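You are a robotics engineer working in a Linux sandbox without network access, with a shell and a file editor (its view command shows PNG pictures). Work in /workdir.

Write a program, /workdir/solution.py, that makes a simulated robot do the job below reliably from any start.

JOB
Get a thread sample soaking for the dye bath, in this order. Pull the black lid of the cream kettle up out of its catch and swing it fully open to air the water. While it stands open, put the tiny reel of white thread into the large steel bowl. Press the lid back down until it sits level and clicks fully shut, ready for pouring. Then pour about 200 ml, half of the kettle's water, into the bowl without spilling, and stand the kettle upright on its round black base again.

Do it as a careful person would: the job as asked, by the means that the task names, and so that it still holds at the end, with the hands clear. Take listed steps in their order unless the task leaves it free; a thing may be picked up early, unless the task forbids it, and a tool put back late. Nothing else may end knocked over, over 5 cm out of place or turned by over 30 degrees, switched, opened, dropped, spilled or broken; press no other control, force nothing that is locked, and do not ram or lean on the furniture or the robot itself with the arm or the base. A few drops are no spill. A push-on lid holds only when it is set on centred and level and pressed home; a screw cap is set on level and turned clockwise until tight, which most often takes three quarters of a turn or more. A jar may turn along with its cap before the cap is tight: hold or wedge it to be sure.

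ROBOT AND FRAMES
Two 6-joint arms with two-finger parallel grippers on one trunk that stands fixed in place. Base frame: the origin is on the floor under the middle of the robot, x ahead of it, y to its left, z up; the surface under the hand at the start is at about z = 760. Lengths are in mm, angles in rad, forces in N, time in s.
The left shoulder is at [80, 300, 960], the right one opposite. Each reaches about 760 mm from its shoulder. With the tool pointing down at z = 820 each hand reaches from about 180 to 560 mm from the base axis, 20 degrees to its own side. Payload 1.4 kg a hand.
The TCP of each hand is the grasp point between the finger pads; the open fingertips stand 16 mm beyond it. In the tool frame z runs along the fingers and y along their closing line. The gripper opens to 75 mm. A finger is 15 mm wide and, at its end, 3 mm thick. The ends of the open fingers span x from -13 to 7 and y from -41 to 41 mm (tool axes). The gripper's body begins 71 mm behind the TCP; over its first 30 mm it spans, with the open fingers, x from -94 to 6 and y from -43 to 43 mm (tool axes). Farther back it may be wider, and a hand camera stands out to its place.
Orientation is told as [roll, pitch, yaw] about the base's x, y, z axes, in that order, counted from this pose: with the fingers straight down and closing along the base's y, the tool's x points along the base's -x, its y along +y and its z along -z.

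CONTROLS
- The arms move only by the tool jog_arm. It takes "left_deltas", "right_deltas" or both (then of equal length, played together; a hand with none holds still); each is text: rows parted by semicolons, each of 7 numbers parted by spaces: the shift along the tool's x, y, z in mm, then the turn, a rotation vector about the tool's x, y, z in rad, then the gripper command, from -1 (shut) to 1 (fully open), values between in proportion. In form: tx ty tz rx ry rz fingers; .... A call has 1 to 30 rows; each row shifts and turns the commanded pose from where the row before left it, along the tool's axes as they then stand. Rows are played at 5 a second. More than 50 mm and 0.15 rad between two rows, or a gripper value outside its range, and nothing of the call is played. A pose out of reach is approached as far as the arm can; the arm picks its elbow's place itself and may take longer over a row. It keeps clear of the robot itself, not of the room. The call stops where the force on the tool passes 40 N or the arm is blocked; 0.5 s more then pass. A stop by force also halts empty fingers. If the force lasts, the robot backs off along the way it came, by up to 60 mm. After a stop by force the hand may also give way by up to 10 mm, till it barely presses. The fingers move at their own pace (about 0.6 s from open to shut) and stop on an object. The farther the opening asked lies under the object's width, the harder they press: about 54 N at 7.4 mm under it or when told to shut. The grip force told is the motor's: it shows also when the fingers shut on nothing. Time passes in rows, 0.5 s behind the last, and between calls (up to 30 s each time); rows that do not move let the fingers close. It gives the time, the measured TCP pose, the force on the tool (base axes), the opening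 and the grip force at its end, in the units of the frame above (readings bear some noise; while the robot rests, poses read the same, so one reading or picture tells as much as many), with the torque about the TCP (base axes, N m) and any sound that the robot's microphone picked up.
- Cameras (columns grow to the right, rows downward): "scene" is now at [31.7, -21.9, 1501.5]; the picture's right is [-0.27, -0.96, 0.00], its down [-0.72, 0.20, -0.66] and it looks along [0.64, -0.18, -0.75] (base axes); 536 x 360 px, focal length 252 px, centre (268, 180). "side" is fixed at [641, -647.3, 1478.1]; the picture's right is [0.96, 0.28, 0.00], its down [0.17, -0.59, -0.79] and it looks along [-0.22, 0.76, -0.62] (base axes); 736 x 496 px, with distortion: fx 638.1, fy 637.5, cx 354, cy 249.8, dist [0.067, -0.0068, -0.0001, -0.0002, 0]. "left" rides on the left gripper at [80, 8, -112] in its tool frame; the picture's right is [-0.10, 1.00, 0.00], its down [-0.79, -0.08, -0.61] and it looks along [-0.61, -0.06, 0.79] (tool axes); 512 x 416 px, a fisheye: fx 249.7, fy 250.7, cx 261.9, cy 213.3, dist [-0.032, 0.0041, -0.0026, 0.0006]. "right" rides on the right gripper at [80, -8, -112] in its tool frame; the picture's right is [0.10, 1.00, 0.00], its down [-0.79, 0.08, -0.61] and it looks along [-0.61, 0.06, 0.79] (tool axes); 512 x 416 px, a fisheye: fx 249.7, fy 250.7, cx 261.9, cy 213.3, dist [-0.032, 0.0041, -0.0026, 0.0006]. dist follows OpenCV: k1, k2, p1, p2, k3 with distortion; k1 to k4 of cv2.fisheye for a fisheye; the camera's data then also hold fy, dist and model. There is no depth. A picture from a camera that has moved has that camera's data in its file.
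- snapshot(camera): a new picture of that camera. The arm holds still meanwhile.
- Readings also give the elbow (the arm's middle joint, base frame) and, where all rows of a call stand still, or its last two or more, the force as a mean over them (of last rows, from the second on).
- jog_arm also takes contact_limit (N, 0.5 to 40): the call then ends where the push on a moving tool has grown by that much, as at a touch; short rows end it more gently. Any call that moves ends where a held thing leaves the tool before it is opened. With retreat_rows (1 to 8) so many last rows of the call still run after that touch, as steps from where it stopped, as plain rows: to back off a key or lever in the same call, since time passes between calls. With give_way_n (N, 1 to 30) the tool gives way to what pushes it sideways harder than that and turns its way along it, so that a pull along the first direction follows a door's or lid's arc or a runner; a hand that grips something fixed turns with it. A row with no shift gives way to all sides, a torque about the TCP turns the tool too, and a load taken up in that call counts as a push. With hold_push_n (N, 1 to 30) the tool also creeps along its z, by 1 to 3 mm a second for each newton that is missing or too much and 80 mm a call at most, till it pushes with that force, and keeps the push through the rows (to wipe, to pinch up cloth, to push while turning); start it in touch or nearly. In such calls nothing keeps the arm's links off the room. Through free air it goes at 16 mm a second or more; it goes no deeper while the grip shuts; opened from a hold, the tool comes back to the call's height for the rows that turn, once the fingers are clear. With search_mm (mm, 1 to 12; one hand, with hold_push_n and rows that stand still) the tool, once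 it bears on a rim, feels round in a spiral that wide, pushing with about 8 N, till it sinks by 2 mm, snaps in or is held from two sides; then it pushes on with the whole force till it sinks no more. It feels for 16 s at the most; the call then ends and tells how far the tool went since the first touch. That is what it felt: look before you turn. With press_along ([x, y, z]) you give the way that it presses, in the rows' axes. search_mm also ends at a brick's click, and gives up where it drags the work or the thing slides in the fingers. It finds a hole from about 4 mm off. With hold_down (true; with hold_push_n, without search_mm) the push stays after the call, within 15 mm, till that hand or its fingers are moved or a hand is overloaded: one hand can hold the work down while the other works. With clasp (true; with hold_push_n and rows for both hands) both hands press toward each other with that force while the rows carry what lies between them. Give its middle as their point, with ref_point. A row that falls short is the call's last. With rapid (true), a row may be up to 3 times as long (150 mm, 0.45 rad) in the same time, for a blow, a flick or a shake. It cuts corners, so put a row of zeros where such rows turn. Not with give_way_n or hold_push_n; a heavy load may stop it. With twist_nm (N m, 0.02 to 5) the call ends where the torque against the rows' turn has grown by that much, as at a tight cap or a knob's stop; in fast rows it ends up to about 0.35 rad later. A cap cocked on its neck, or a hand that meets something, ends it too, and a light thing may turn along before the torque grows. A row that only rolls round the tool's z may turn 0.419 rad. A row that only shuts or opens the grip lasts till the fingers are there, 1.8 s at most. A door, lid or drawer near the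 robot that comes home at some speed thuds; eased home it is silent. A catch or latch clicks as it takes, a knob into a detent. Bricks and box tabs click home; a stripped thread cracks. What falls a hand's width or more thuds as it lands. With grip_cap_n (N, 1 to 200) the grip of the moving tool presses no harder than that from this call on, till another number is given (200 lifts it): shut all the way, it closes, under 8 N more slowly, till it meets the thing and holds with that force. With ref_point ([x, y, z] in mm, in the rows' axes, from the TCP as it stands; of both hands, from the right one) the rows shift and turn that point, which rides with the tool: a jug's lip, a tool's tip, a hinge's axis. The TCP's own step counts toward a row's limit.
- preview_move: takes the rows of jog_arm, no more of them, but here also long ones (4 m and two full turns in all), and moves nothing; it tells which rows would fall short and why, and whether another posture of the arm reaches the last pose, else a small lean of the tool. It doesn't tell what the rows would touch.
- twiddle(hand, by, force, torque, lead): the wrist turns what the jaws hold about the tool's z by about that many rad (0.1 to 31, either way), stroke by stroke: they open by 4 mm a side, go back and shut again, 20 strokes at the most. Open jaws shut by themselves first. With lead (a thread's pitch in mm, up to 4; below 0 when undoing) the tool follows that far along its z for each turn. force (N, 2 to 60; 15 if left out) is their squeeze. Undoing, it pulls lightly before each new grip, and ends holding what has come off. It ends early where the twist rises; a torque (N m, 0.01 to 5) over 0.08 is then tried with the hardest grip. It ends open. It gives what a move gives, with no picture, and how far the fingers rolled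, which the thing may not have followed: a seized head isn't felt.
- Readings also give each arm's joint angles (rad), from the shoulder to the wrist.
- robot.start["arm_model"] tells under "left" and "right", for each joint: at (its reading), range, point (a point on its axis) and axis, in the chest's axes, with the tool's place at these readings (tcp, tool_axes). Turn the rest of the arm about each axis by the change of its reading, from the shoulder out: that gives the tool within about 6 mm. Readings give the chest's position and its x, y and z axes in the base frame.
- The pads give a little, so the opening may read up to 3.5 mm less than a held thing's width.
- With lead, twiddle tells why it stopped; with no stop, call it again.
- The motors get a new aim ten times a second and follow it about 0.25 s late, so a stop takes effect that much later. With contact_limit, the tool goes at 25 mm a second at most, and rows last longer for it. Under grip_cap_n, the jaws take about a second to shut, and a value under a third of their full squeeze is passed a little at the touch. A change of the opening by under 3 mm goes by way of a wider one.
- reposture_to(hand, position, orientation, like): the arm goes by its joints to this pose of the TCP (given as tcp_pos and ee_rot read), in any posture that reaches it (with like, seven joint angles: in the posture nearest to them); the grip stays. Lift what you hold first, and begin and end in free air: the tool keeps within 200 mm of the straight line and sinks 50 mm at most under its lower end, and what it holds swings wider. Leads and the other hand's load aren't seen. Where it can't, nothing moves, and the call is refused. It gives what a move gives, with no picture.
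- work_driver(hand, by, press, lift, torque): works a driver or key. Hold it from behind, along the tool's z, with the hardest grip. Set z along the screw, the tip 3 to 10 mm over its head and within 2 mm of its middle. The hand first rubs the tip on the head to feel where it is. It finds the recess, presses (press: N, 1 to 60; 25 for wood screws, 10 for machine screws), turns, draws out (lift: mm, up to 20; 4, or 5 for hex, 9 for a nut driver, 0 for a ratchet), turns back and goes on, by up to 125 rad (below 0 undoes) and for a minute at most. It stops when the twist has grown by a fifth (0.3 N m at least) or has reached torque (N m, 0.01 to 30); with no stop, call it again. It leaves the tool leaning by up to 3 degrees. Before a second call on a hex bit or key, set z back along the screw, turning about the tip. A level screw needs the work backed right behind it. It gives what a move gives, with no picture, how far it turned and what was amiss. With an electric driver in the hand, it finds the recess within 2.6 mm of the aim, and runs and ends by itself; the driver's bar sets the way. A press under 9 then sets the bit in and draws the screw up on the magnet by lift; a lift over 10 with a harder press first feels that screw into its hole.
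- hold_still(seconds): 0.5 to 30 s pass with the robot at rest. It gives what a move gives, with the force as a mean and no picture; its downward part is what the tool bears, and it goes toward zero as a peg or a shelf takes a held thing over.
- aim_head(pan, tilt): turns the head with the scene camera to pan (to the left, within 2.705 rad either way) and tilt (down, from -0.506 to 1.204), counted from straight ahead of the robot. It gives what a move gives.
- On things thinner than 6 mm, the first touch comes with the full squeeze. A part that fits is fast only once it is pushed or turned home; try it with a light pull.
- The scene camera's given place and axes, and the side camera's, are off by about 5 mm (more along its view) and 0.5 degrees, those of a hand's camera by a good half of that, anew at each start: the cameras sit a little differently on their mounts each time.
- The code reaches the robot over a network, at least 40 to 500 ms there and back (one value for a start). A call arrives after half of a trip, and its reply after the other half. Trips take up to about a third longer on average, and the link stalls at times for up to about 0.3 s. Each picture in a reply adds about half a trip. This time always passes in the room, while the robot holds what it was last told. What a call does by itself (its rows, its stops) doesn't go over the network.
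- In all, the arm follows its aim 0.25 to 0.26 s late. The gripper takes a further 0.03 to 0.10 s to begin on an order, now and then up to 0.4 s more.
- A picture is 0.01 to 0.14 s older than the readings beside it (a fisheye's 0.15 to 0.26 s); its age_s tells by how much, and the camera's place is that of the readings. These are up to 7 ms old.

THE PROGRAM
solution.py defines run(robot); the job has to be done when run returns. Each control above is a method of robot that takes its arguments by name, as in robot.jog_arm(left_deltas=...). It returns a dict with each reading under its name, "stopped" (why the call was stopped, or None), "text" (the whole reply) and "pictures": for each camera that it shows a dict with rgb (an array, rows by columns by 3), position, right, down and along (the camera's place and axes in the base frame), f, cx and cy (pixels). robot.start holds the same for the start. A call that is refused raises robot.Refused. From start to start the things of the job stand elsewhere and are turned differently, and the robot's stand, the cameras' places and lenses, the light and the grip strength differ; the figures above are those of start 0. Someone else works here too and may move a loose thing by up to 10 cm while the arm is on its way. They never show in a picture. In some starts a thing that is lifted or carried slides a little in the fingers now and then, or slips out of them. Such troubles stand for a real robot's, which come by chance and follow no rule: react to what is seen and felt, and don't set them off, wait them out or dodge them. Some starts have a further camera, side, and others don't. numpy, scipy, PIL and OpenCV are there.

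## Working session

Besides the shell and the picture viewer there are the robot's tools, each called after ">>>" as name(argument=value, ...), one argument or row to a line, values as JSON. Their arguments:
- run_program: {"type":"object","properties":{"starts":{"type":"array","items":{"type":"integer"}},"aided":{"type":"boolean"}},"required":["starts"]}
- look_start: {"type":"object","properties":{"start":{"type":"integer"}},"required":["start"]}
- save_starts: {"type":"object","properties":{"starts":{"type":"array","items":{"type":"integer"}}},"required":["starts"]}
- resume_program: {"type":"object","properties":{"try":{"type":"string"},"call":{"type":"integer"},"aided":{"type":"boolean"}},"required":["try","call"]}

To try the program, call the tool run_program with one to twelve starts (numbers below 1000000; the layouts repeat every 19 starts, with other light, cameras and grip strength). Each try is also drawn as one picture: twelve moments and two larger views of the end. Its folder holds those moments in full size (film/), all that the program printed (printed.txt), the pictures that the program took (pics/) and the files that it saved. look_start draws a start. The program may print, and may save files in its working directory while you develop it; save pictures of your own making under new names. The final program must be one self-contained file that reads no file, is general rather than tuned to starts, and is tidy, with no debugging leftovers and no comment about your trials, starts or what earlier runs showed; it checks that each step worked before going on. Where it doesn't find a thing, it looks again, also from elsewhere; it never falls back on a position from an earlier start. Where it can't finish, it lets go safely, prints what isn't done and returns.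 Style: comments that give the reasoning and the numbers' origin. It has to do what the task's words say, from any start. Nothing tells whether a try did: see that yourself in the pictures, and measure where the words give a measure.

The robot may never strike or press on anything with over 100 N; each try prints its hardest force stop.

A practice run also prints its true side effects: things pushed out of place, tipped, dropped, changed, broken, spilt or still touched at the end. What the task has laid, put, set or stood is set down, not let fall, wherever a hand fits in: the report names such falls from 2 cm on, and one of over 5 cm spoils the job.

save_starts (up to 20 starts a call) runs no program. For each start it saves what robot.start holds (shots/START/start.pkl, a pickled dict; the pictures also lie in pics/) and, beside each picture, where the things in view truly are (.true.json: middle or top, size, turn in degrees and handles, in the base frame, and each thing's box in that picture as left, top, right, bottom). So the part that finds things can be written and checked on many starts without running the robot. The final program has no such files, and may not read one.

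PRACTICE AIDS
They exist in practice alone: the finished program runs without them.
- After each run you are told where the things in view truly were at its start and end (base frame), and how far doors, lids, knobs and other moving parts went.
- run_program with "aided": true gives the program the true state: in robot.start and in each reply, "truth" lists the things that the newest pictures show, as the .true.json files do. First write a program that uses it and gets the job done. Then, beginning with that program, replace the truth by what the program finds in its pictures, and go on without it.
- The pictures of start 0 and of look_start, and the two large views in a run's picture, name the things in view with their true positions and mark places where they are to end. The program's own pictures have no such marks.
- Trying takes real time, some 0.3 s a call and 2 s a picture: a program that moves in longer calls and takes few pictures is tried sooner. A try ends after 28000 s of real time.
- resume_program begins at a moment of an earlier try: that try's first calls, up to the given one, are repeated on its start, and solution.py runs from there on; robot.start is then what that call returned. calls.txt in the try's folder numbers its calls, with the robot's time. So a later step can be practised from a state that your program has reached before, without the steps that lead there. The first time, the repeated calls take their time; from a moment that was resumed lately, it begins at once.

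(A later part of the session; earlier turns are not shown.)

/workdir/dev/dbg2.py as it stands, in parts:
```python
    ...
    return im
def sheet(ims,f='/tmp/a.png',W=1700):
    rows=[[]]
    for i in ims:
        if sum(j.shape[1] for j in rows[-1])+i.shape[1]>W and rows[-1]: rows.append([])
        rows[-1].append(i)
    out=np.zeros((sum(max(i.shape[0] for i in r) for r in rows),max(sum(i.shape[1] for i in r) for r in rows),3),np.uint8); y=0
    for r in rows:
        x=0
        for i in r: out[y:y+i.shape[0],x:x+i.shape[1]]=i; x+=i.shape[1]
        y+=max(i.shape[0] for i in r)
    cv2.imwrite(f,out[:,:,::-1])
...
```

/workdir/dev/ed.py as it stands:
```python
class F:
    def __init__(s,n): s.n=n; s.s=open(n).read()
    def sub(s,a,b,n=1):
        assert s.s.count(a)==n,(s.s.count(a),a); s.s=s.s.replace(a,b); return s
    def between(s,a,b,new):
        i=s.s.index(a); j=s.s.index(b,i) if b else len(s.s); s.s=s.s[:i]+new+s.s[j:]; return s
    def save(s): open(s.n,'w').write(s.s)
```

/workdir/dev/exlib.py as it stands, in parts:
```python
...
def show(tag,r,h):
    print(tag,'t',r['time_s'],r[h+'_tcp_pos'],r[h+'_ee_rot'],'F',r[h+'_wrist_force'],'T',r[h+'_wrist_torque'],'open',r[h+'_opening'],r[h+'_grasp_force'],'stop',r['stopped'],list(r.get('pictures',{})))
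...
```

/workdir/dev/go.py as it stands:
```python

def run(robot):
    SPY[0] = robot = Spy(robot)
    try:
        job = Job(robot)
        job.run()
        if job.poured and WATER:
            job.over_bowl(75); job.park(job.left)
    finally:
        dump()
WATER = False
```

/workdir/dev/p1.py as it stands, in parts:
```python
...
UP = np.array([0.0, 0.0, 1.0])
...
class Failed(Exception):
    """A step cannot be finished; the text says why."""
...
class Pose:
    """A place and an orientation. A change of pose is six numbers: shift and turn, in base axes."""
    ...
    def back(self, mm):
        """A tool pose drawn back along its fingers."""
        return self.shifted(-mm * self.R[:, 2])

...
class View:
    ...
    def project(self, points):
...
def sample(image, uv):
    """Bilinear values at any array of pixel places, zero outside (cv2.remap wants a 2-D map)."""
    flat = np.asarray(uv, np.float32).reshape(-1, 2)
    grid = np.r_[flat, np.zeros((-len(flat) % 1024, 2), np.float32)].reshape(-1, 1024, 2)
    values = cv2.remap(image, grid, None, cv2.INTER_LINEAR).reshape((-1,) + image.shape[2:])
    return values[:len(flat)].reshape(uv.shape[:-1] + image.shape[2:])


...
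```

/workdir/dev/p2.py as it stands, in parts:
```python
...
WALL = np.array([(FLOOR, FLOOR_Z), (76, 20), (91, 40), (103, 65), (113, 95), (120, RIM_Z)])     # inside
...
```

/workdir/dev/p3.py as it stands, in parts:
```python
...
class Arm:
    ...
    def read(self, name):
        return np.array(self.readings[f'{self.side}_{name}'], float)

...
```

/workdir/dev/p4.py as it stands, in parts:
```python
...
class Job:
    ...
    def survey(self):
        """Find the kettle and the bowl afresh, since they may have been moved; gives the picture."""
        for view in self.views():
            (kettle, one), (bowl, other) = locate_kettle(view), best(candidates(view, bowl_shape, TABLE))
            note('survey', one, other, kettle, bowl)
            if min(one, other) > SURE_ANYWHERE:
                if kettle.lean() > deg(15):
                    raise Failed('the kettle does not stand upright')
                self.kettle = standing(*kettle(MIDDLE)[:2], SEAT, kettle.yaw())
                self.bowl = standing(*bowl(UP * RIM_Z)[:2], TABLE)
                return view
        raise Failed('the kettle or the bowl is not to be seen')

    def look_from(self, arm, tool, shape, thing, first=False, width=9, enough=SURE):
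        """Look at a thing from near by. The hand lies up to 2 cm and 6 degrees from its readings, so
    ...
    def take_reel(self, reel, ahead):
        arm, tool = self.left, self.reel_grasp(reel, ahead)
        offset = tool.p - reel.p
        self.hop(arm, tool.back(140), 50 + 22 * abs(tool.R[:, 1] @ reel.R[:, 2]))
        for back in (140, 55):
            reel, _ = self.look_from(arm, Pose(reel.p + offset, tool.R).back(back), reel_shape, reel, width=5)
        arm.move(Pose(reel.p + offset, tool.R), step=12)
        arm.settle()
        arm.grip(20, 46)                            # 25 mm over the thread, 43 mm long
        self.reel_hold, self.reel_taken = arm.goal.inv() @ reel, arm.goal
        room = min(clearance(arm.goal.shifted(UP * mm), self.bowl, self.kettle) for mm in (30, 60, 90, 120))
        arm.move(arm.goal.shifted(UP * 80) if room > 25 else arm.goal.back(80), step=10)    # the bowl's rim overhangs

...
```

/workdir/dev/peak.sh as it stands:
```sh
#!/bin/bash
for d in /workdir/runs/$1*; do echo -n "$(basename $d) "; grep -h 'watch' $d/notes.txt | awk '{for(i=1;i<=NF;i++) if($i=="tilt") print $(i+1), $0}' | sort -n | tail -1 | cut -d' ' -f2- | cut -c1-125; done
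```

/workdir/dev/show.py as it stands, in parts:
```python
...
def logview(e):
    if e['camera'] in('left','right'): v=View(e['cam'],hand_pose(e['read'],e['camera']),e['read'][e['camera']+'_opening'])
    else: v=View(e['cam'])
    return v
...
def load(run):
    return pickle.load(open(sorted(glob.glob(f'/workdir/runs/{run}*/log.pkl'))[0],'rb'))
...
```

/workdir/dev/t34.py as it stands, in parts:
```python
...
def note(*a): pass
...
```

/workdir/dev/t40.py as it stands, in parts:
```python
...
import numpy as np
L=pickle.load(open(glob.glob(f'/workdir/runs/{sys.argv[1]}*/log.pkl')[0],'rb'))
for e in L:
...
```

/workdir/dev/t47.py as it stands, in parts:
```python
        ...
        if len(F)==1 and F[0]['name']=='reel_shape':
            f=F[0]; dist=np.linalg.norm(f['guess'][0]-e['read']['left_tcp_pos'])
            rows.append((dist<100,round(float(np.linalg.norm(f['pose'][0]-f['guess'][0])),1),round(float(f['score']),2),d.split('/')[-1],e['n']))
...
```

View /workdir/runs/041_start11/film.png

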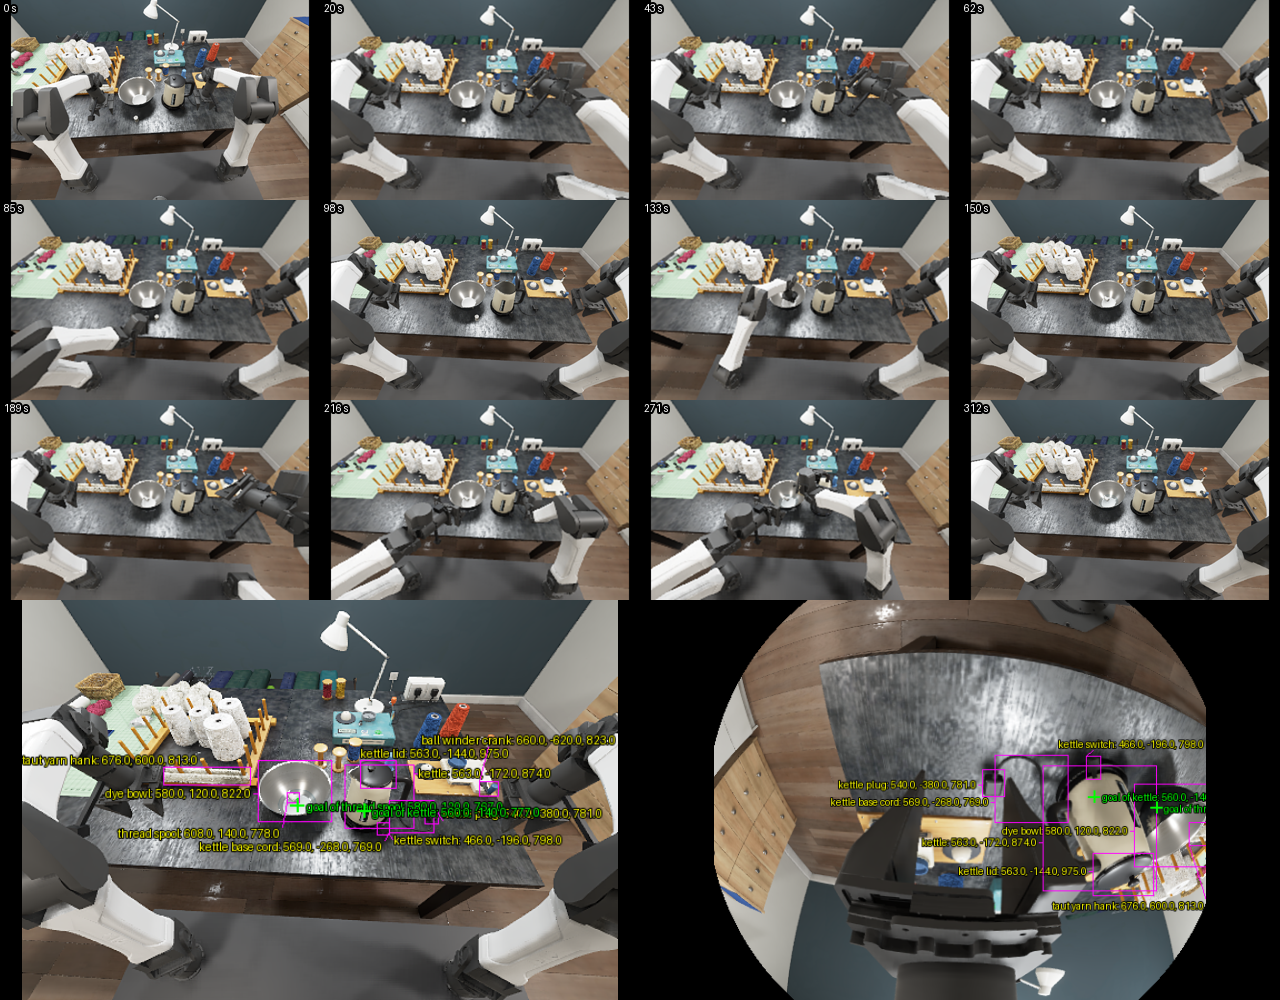

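```bash
cd /workdir/dev && python3 - <<'E'
from ed import F
f=F('p4.py')
f.sub('''            reel, _ = self.look_from(arm, Pose(reel.p + offset, tool.R).back(back), reel_shape, reel, width=5)
''','''            before, reel = reel, self.look_from(arm, Pose(reel.p + offset, tool.R).back(back), reel_shape, reel, width=5)[0]
        if np.linalg.norm(reel.p - before.p) > 18:      # a nearer look corrects the last one by 10 mm at most
            raise Failed('the reel is being moved')
''')
f.save()
E
sed -i 's/^WATER = False/WATER = True/' go.py; ./mk2.sh go.py; for f in t26.py t27.py t31.py; do echo "== $f"; cut -c1-200 $f; done
```

```text
== t26.py
import sys
exec(open('/workdir/dev/show.py').read().split("if __name__")[0])
def note(*a): pass
D=[]
for p in sorted(glob.glob('/workdir/runs/02[1-4]*/log.pkl')):
    for e in pickle.load(open(p,'rb')):
        if e['camera']!='right' or not e['truth'] or not e['fits']: continue
        t=[x for x in e['truth'] if x['name']=='kettle lid']
        if not t: continue
        f=e['fits'][0]
        if f['name'] not in('kettle_body','kettle_shape'): continue
        D.append(dict(run=p.split('/')[3],n=e['n'],ang=t[0]['now'],name=f['name'],e=e,f=f))
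pickle.dump(D,open('/tmp/lids.pkl','wb'))
print(len(D), sum(d['ang']>40 for d in D), sum(d['name']=='kettle_body' for d in D))
print(sorted(set(round(d['ang'],1) for d in D)))
ims=[]
for d in [d for d in D if d['ang']>40 and d['name']=='kettle_shape'][::2][:6]:
    v=logview(d['e']); k=Pose(*d['f']['pose'])
    c=v.project(k(lid_pose(deg(82))(np.array([0,0,205.]))))
    S=4; x0,y0=int(c[0]-110),int(c[1]-50)
    im=cv2.resize((255*(v.rgb/255)**.5).astype(np.uint8),None,fx=S,fy=S,interpolation=cv2.INTER_CUBIC)
    o=lid_shape(deg(d['ang']))(k.inv()(v.pose.p))
    for p in v.project(k(o[:,:3])): cv2.circle(im,tuple((((p+.5)*S-.5)*16).astype(int).tolist()),24,(0,255,0),-1,cv2.LINE_AA,4)
    im=im[max(y0,0)*S:(y0+110)*S,max(x0,0)*S+160:(x0+210)*S]
    ims.append(np.ascontiguousarray(im[::-1,::-1])); print(d['run'],d['n'],d['ang'])
sheet(ims)
== t27.py
import sys
exec(open('/workdir/dev/show.py').read().split("if __name__")[0])
def note(*a): pass
D=pickle.load(open('/tmp/lids.pkl','rb'))
D=[d for d in D if d['f']['score']>0.65]
rng=np.random.default_rng(0)
op=[d for d in D if d['ang']>40]; sh=[d for d in D if d['ang']<40]
S=[op[i] for i in rng.permutation(len(op))[:40]]+[sh[i] for i in rng.permutation(len(sh))[:30]]
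for d in S:
    d['v']=logview(d['e']); d['k']=Pose(*d['f']['pose'])
names='hx hz R z0 z1 d50 d30 d5 rs zs cut kx kz kr'.split()
P=dict(hx=-62,hz=199,R=59.5,z0=197,z1=199.5,d50=203.5,d30=207.5,d5=209.5,rs=54,zs=191,cut=38.5,kx=13,kz=222,kr=11.6)
def setp(P):
    global HINGE,KNOB,LID_SOLID,KNOB_SOLID,LID_TOP
    HINGE=np.array([P['hx'],0,P['hz']]); KNOB=np.array([P['kx'],0,P['kz']])
    LID_SOLID=np.vstack([arc(r,z,n=48) for r,z in((P['rs'],P['zs']),(P['R'],P['z0']),(P['R'],P['z1']),(50,P['d50']),(30,P['d30']),(5,P['d5']))])
    LID_SOLID[:,0]=np.minimum(LID_SOLID[:,0],P['cut'])
    KNOB_SOLID=np.vstack([arc(r+P['kr']-11.6,z) for r,z in((8.5,-4.5),(11.6,-2),(11.6,2),(9.5,4))])+KNOB
def soft(d):
    v,k=d['v'],d['k']; edges=placed(lid_shape(deg(d['ang']))(k.inv()(v.pose.p)),k)
    _,_,off,st,seen=find_edges(v,edges,4)
    return (np.minimum(2*st,1)*(0.5*np.exp(-0.4*off**2)+0.5*np.exp(-0.1*off**2)))@edges[:,10]/max(seen@edges[:,10],.5*edges[:,10].sum())
def total(): return np.mean([soft(d) for d in S])
def repose():
    for d in S:
        g=d['k']; d['k']=refine(d['v'],kettle_shape(deg(d['ang'])),g,g,doubt(g,d['v'].pivot,5,deg(2),5,.1))
print('old',total())
for it,step in enumerate((1.5,1,1,.6,.6,.4)):
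    setp(P); repose(); cur=total()
    for n in names:
        for s in (step,-step):
            while True:
                Q=dict(P); Q[n]+=s; setp(Q); t=total()
                if t>cur+1e-4: P,cur=Q,t
                else: break
    setp(P); print(it,round(cur,3),{k:round(v,1) for k,v in P.items()},[round(np.mean([agreement(d['v'],lid_shape(deg(d['ang'])),d['k']) for d in G]),2) for G in (S[:40],S[40:])],round(np.mean([agreem
== t31.py
exec(open('t22.py').read().split("if __name__")[0])
import glob
for s in (1,):
    J=job(s); arm=J.right
    L=pickle.load(open('/workdir/runs/025_start20/log.pkl','rb'))
    e=[e for e in L if e['n']==136][0]; arm.readings.update(e['read'])
    f=e['fits'][0]; k=Pose(*f['pose']); J.hold=arm.pose().inv()@k
    print('hold',J.hold.inv().p,'q',arm.read('joint angles'))
    J.kettle=standing(607.6,-83.5,776,deg(86.2)); bowl=standing(662.5,190.1,760)
    arm.balance=J.hold(BALANCE); arm.weight=11.5
    lo,hi=np.array(arm.robot.start['arm_model']['right']['range'])[JOINTS].T
    for around in (15,35,55,70):
        for yaw in (0,10,-10,20,-20):
            spot = standing(*bowl.p, J.kettle.yaw() + deg(yaw - around))((60 - RIM, 0, 0))
            o=[]
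            for t in (50,68,84):
                tool=pouring(deg(t),J.kettle,spot,deg(yaw))@J.hold.inv()
                for T in (tool,arm.braced(tool)):
                    q,m=arm.posture(T); mm=np.minimum(q[JOINTS]-lo,hi-q[JOINTS]); o.append(f'{mm.min():.2f}j{mm.argmin()} e{q[3]:.2f}'+(f'!{m:.0f}' if m>1 else ''))
            print(around,yaw,spot[:2],o,q)
for s,place in ((15,np.array([336,355,790.])),(17,np.array([354,286,790.]))):
    J=job(s); arm=J.left
    for side in (0,-35,35):
      for back in (170,230):
        way=heading(arm,place)+deg(side); P=Pose(place,pointing(deg(55),way)).back(back); print(s,side,back,P.p,arm.posture(P))
```

>>> run_program(
  starts=[18313,19414,20515,21616],
  aided=true,
)

```text
start 18313: the program ran to its end; ended at 247 s after 176 calls; force stops 0; side effects: none; picture: runs/042_start18313/film.png
truly, at the start (base frame, mm): kettle lid middle [611.0, -143.0, 975.0], turned to -0.0 degrees (shut 0.0, open 82.0); thread spool middle [399.0, 265.0, 781.0], turned -158.0 degrees; dye bowl middle [640.0, 106.0, 822.0], turned 4.0 degrees; kettle middle [610.0, -171.0, 874.0], turned -90.0 degrees; kettle switch middle [513.0, -195.0, 798.0], turned to 0.0 degrees (shut 0.0, open 14.0); kettle plug middle [590.0, -380.0, 781.0], turned -90.0 degrees; kettle base cord middle [619.0, -268.0, 769.0]; kettle base middle [610.0, -140.0, 771.0], turned -90.0 degrees; ball winder core middle [790.0, -180.0, 807.0], turned -90.0 degrees; ball winder crank middle [710.0, -620.0, 823.0], turned to 0.0 degrees (shut 0.0, open 360.0)
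truly, at the end (base frame, mm): kettle lid middle [609.0, -143.0, 975.0], turned to -0.0 degrees (shut 0.0, open 82.0); thread spool middle [673.0, 100.0, 778.0], turned 115.0 degrees; dye bowl middle [640.0, 106.0, 822.0], turned 4.0 degrees; kettle middle [609.0, -171.0, 874.0], turned -89.0 degrees; kettle plug middle [590.0, -380.0, 781.0], turned -90.0 degrees; kettle switch middle [513.0, -196.0, 798.0], turned to 0.0 degrees (shut 0.0, open 14.0); kettle base cord middle [619.0, -268.0, 769.0]
truly, parts that move: kettle lid turns from 0 (shut) to 82 (open) degrees: -0 at the start, -0 to 82 on the way, -0 at the end; kettle switch turns from 0 (shut) to 14 (open) degrees: 0 at the start, 0 to 0 on the way, 0 at the end; ball winder crank turns from 0 (shut) to 360 (open) degrees: 0 at the start, 0 to 0 on the way, 0 at the end; ball winder chuck turns from 0 (shut) to 360 (open) degrees: 0 at the start, 0 to 0 on the way, 0 at the end
done

start 19414: the program ran to its end; ended at 248 s after 175 calls; force stops 0; side effects: none; picture: runs/042_start19414/film.png
truly, at the start (base frame, mm): kettle lid middle [561.0, -93.0, 975.0], turned to -0.0 degrees (shut 0.0, open 82.0); thread spool middle [342.0, 359.0, 781.0], turned -43.0 degrees; dye bowl middle [561.0, 171.0, 822.0], turned -100.0 degrees; kettle middle [560.0, -121.0, 874.0], turned -90.0 degrees; kettle plug middle [540.0, -330.0, 781.0], turned -90.0 degrees; kettle switch middle [463.0, -145.0, 798.0], turned to 0.0 degrees (shut 0.0, open 14.0); kettle base cord middle [569.0, -218.0, 769.0]; kettle base middle [560.0, -90.0, 771.0], turned -90.0 degrees; ball winder crank middle [660.0, -570.0, 823.0], turned to 0.0 degrees (shut 0.0, open 360.0); ball winder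 core middle [740.0, -130.0, 807.0], turned -90.0 degrees; ball winder core middle [800.0, -210.0, 807.0], turned -90.0 degrees
truly, at the end (base frame, mm): kettle lid middle [564.0, -92.0, 975.0], turned to -0.0 degrees (shut 0.0, open 82.0); thread spool middle [593.0, 171.0, 778.0], turned 125.0 degrees; dye bowl middle [561.0, 171.0, 822.0], turned -100.0 degrees; kettle middle [564.0, -120.0, 874.0], turned -89.0 degrees; kettle plug middle [540.0, -330.0, 781.0], turned -90.0 degrees; ball winder crank middle [660.0, -570.0, 823.0], turned to 0.0 degrees (shut 0.0, open 360.0); kettle switch middle [468.0, -146.0, 798.0], turned to 0.0 degrees (shut 0.0, open 14.0); kettle base cord middle [569.0, -218.0, 769.0]
truly, parts that move: kettle lid turns from 0 (shut) to 82 (open) degrees: -0 at the start, -0 to 82 on the way, -0 at the end; kettle switch turns from 0 (shut) to 14 (open) degrees: 0 at the start, 0 to 0 on the way, 0 at the end; ball winder crank turns from 0 (shut) to 360 (open) degrees: 0 at the start, 0 to 0 on the way, 0 at the end; ball winder chuck turns from 0 (shut) to 360 (open) degrees: 0 at the start, 0 to 0 on the way, 0 at the end; spool winder run key slides from 0 (shut) to 2 (open) mm: -0 at the start, -0 to -0 on the way, -0 at the end
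done

start 20515: the program ran to its end; ended at 315 s after 193 calls; force stops 0; side effects: none; picture: runs/042_start20515/film.png
truly, at the start (base frame, mm): kettle lid middle [611.0, -93.0, 975.0], turned to -0.0 degrees (shut 0.0, open 82.0); thread spool middle [439.0, 192.0, 781.0], turned 16.0 degrees; dye bowl middle [630.0, 170.0, 822.0], turned -90.0 degrees; kettle middle [610.0, -121.0, 874.0], turned -90.0 degrees; kettle switch middle [513.0, -145.0, 798.0], turned to 0.0 degrees (shut 0.0, open 14.0); kettle plug middle [590.0, -330.0, 781.0], turned -90.0 degrees; kettle base cord middle [619.0, -218.0, 769.0]; kettle base middle [610.0, -90.0, 771.0], turned -90.0 degrees; ball winder crank middle [710.0, -570.0, 823.0], turned to 0.0 degrees (shut 0.0, open 360.0); ball winder core middle [790.0, -130.0, 807.0], turned -90.0 degrees
truly, at the end (base frame, mm): kettle lid middle [610.0, -93.0, 975.0], turned to -0.0 degrees (shut 0.0, open 82.0); thread spool middle [663.0, 180.0, 778.0], turned -32.0 degrees; dye bowl middle [630.0, 170.0, 822.0], turned -90.0 degrees; kettle middle [610.0, -121.0, 874.0], turned -89.0 degrees; kettle plug middle [590.0, -330.0, 781.0], turned -90.0 degrees; kettle switch middle [513.0, -147.0, 798.0], turned to 0.0 degrees (shut 0.0, open 14.0); ball winder crank middle [710.0, -570.0, 823.0], turned to 0.0 degrees (shut 0.0, open 360.0); kettle base cord middle [619.0, -218.0, 769.0]
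truly, parts that move: kettle lid turns from 0 (shut) to 82 (open) degrees: -0 at the start, -0 to 82 on the way, -0 at the end; kettle switch turns from 0 (shut) to 14 (open) degrees: 0 at the start, 0 to 0 on the way, 0 at the end; ball winder crank turns from 0 (shut) to 360 (open) degrees: 0 at the start, 0 to 0 on the way, 0 at the end; ball winder chuck turns from 0 (shut) to 360 (open) degrees: 0 at the start, 0 to 0 on the way, 0 at the end; spool winder run key slides from 0 (shut) to 2 (open) mm: -0 at the start, -0 to -0 on the way, -0 at the end
put the reel into the bowl: the thing is not where it was
done

start 21616: the program ran to its end; ended at 302 s after 193 calls; force stops 0; side effects: none; picture: runs/042_start21616/film.png
truly, at the start (base frame, mm): kettle lid middle [561.0, -143.0, 975.0], turned to -0.0 degrees (shut 0.0, open 82.0); thread spool middle [390.0, 99.0, 781.0], turned 139.0 degrees; dye bowl middle [571.0, 143.0, 822.0], turned 178.0 degrees; kettle middle [560.0, -171.0, 874.0], turned -90.0 degrees; kettle switch middle [463.0, -195.0, 798.0], turned to 0.0 degrees (shut 0.0, open 14.0); kettle plug middle [540.0, -380.0, 781.0], turned -90.0 degrees; kettle base cord middle [569.0, -268.0, 769.0]; kettle base middle [560.0, -140.0, 771.0], turned -90.0 degrees; ball winder core middle [740.0, -180.0, 807.0], turned -90.0 degrees; ball winder core middle [800.0, -260.0, 807.0], turned -90.0 degrees; taut yarn hank middle [676.0, 600.0, 813.0], turned -90.0 degrees; ball winder crank middle [660.0, -620.0, 823.0], turned to 0.0 degrees (shut 0.0, open 360.0)
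truly, at the end (base frame, mm): kettle lid middle [563.0, -145.0, 975.0], turned to -0.0 degrees (shut 0.0, open 82.0); thread spool middle [593.0, 153.0, 778.0], turned 124.0 degrees; dye bowl middle [571.0, 143.0, 822.0], turned 178.0 degrees; kettle middle [563.0, -173.0, 874.0], turned -89.0 degrees; kettle plug middle [540.0, -380.0, 781.0], turned -90.0 degrees; kettle switch middle [467.0, -199.0, 798.0], turned to 0.0 degrees (shut 0.0, open 14.0); kettle base cord middle [569.0, -268.0, 769.0]; ball winder crank middle [660.0, -620.0, 823.0], turned to 0.0 degrees (shut 0.0, open 360.0); taut yarn hank middle [676.0, 600.0, 813.0], turned -90.0 degrees
truly, parts that move: kettle lid turns from 0 (shut) to 82 (open) degrees: -0 at the start, -0 to 82 on the way, -0 at the end; kettle switch turns from 0 (shut) to 14 (open) degrees: 0 at the start, 0 to 0 on the way, 0 at the end; ball winder crank turns from 0 (shut) to 360 (open) degrees: 0 at the start, 0 to 0 on the way, 0 at the end; ball winder chuck turns from 0 (shut) to 360 (open) degrees: 0 at the start, 0 to 0 on the way, 0 at the end
put the reel into the bowl: the thing is not where it was
done
```

```bash
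cd /workdir/dev && ./peak.sh 042 | cut -c1-90; cat > t48.py <<'E'
exec(open('/workdir/dev/show.py').read().split("if __name__")[0])
ims=[]
for d in sorted(glob.glob(f'/workdir/runs/{sys.argv[1]}*')):
    L=pickle.load(open(d+'/log.pkl','rb'))
    E=[e for e in L if e['camera']=='left' and e['fits'] and e['fits'][0]['name']=='bowl_shape' and e['read']['left_tcp_pos'][0]>430]
    row=[]
    for e in (E[-2],E[-1]):
        f=e['fits'][0]; v=logview(e); v.pose=Pose(*f['view']); B=Pose(*f['pose'])
        # unwrap the bowl's inner wall: rows = height, columns = angle
        zs=np.arange(3,45,0.15); a=np.radians(np.arange(0,360,.6)); r=np.interp(zs,WALL[:,1],WALL[:,0])
        P=np.stack([r[:,None]*np.cos(a),r[:,None]*np.sin(a),zs[:,None]+0*a],-1)
        im=sample(v.rgb,v.project(B(P)))[::-1]; im=np.clip((im-60)*1.3,0,255).astype(np.uint8).copy()
        for z in range(5,45,5):
            y=len(zs)-1-int((z-3)/.15); cv2.line(im,(0,y),(10,y),(255,0,0)); cv2.putText(im,str(z),(12,y+4),0,.35,(255,0,0))
        c=v.project(B(UP*10)).astype(int); crop=cv2.resize(v.rgb[max(c[1]-70,0):c[1]+70,c[0]-70:c[0]+70].astype(np.uint8),(280,280),interpolation=cv2.INTER_CUBIC)
        row.append(np.hstack([crop,im]))
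    ims.append(np.hstack([row[0][:,:280],row[1]]))
from PIL import Image
Image.fromarray(np.vstack(ims)).save('/tmp/a.png')
zs=np.arange(3,40,.1); r=np.interp(zs,WALL[:,1],WALL[:,0]); V=np.cumsum(np.pi*r*r*.1)/1000
print([(z,round(float(np.interp(z,zs,V)))) for z in (14,16,17,18,19,20,22,24)])
E
python3 t48.py 042
```

```text
042_start18313 #136 t=198 watch 0.72 true [ 628.  -163.8  971. ] tilt 82.24 lean -1.1 | fi
042_start19414 #132 t=189 watch 0.72 true [ 548.6 -100.1  971.3] tilt 83.07 lean -0.5 | fi
042_start20515 #151 t=249 watch 0.72 true [ 621.9 -100.7  970.4] tilt 82.63 lean -0.7 | fi
042_start21616 #150 t=238 watch 0.72 true [ 562.7 -127.3  971.2] tilt 82.88 lean -1.2 | fi
[(14, 137), (16, 168), (17, 184), (18, 201), (19, 218), (20, 236), (22, 273), (24, 311)]
```

View /tmp/a.png

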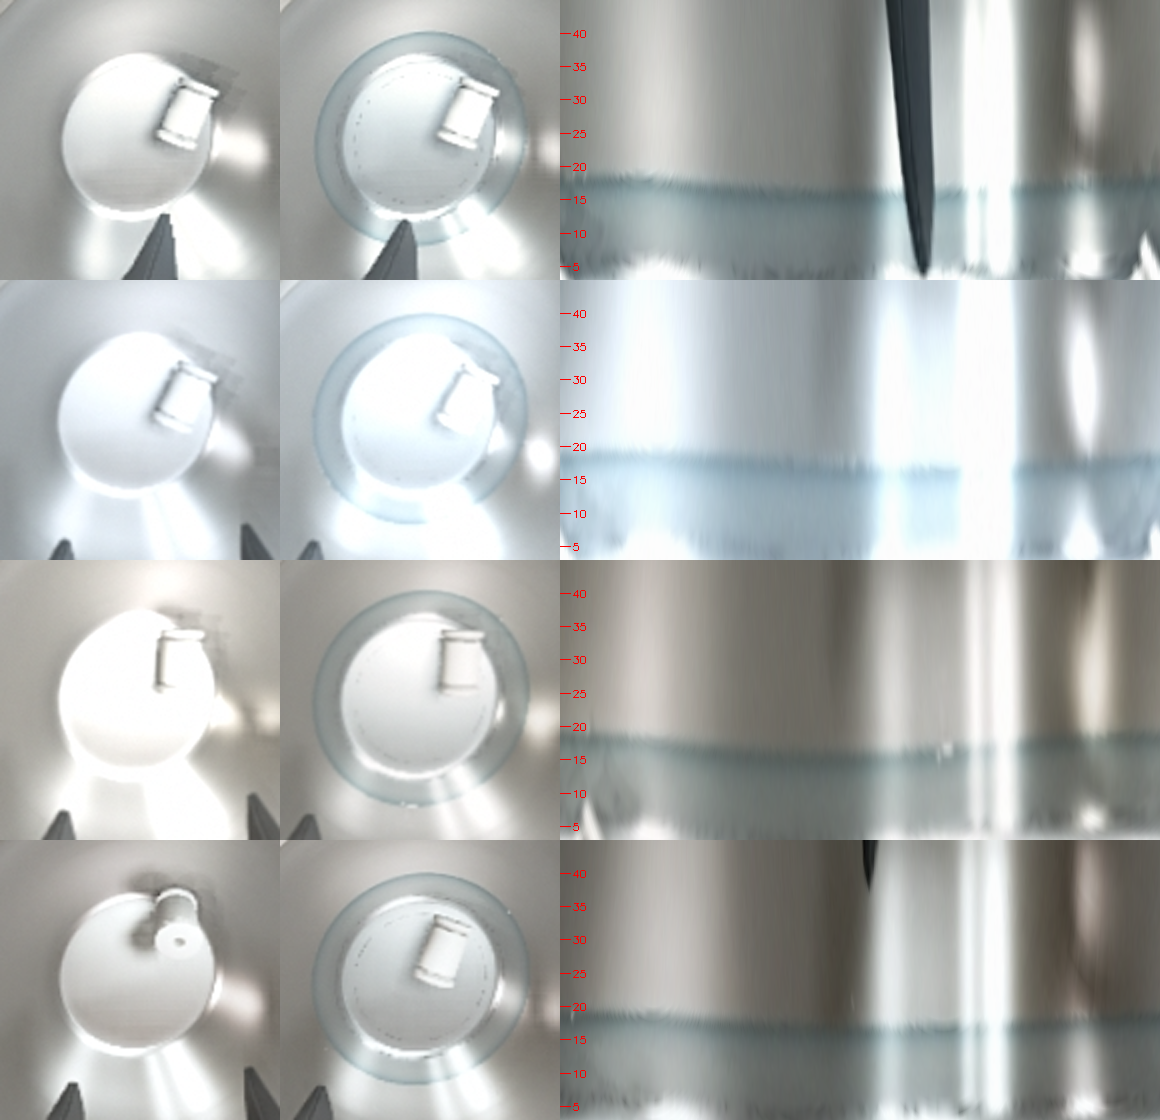

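```bash
cd /workdir/runs && grep -H ' floor ' 02[4-9]*/notes.txt 03*/notes.txt 04*/notes.txt | grep -v TROUBLE | sed 's/\/notes.txt:/ /' | awk '{print $NF, $1, $2}' | sort -n | head -20; grep -H ' lid ' 02[5-9]*/notes.txt 04*/notes.txt | grep -v TROUBLE | sed 's/\/notes.txt:/ /' | awk '{print $NF, $(NF-1), $1, $2}' | sort -n | head -5;  grep -h ' lid ' 02[5-9]*/notes.txt 04*/notes.txt | grep -v TROUBLE | awk '{print $(NF-1)}' | sort -n | uniq -c; grep -h 'click' 02[5-9]*/notes.txt 04*/notes.txt | grep -v '!!' | awk '{print $4,$5}' | sort | uniq -c; grep -h survey 04*/notes.txt | awk '{print ($4<$5?$4:$5)}' | sort -n | head -3
```

```text
3.70 039_start0 #124
3.79 039_start0 #210
4.61 039_start0 #169
4.62 039_start0 #40
4.76 039_start0 #82
5.03 039_start7 #45
5.07 039_start7 #67
5.62 039_start15 #81
5.74 039_start15 #124
5.81 039_start10 #40
5.92 039_start15 #38
5.99 039_start15 #212
6.01 039_start15 #167
12.97 026_start4040 #58
14.45 041_start10606 #79
15.67 024_start14 #75
16.21 041_start17212 #71
16.59 042_start21616 #75
16.92 041_start13909 #75
16.97 039_start7 #101
0.51 81.00 042_start20515 #82
0.52 1.00 025_start18 #102
0.54 81.00 040_start10606 #27
0.54 82.00 041_start16111 #101
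0.55 81.00 041_start15010 #63
      9 0.00
     65 1.00
     29 81.00
     44 82.00
     35 True 0
      1 True 1
0.74
0.78
0.80
```

```bash
cd /workdir/dev && sed -i 's/^WATER = True/WATER = False/' go.py && awk 'length>118{print FILENAME":"FNR": "$0}' p1.py p2.py p3.py p4.py; python3 - <<'E'
import ast,re
src=''.join(open(f'/workdir/dev/p{i}.py').read() for i in (1,2,3,4))
t=ast.parse(src)
names=[n.name for n in ast.walk(t) if isinstance(n,(ast.FunctionDef,ast.ClassDef))]+[x.id for n in t.body if isinstance(n,ast.Assign) for tt in n.targets for x in ast.walk(tt) if isinstance(x,ast.Name)]
code='\n'.join(l for l in src.split('\n') if not l.strip().startswith('note('))
print([n for n in names if len(re.findall(r'\b'+n+r'\b',code))<2])
print([a for a in set(re.findall(r'self\.(\w+)',code)) if len(re.findall(r'\.'+a+r'\b',code))<2 and 'def '+a not in code])
E
```

```text
p1.py:299:     poses = [refine(view, shape, start, guess, spread) for start in (search(view, shape, guess, spread, width), guess)]
p2.py:17: LID_SOLID = np.vstack([arc(r, z, n=48) for r, z in ((53, 191), (58, 196.5), (58, 200.5), (50, 203), (30, 206.5), (5, 207.5))])
p2.py:42:     way = edges[:, None, :3] + unit(eye - edges[:, :3])[:, None] * np.array([[4], [10], [20], [35], [55], [80], [110]])
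p2.py:90:                       circle(79, 21, -1, 1, a1 + 0.2, a0 + 2 * np.pi - 0.2, 16), circle(87.4, 4.5, -1, 1, a0, a1, 20)])
p2.py:136:         fits += [fit(view, kettle_body, pose, doubt(pose, view.pivot, 3, 0.005, 3, 0.08), 9) for pose in (turned[0], rival)]
p2.py:148:     fits = [fit(view, kettle_shape(0), guess, np.c_[doubt(guess, hand.p, 4, deg(2.5)), doubt(guess, guess(MIDDLE), 2, deg(1))], 9)]
p2.py:180:     poses += [standing(*place[:2], TABLE + REEL_R, yaw) @ Pose(R=turn((0, np.pi / 2, 0))) for yaw in deg([0, 45, 90, 135])]
p3.py:52:             angles[JOINTS] = np.clip(angles[JOINTS] + change / max(1, np.abs(change).max() / 0.3), low + 0.08, high - 0.08)
p4.py:122:         thing, score = fit(view, shape, thing, doubt(thing, view.pivot, 11 if first else 5, deg(4 if first else 2), 5, 0.1), width)
p4.py:143:             kettle, _ = self.look_from(arm, at_knob(kettle, self.lid, back), kettle_shape(self.lid), kettle, back > 100)
p4.py:203:                     reel, score = best(locate_reel(near, spot) for spot in white_spots(near, self.bowl, self.kettle, place, 55))
p4.py:223:                 choices.append((min(gap, 25) - abs(pitch - 65) / 10 - 3 * abs(swing) - 8 * abs(tool.R[:, 1] @ axis), tool))
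p4.py:234:             before, reel = reel, self.look_from(arm, Pose(reel.p + offset, tool.R).back(back), reel_shape, reel, width=5)[0]
p4.py:413:         for tilt in np.r_[deg([12, 25, 38, 50, 60, 68, 72]), np.arange(FIRST_DROP - deg(1.5), HALF_POURED, deg(1.5)), [HALF_POURED] * 8]:
p4.py:496:             arm.move(next((arm.goal.back(mm) for mm in (110, 60) if arm.reaches(arm.goal.back(mm))), arm.goal), step=15)
['Job', '__matmul__', '__call__', 'run']
[]
```

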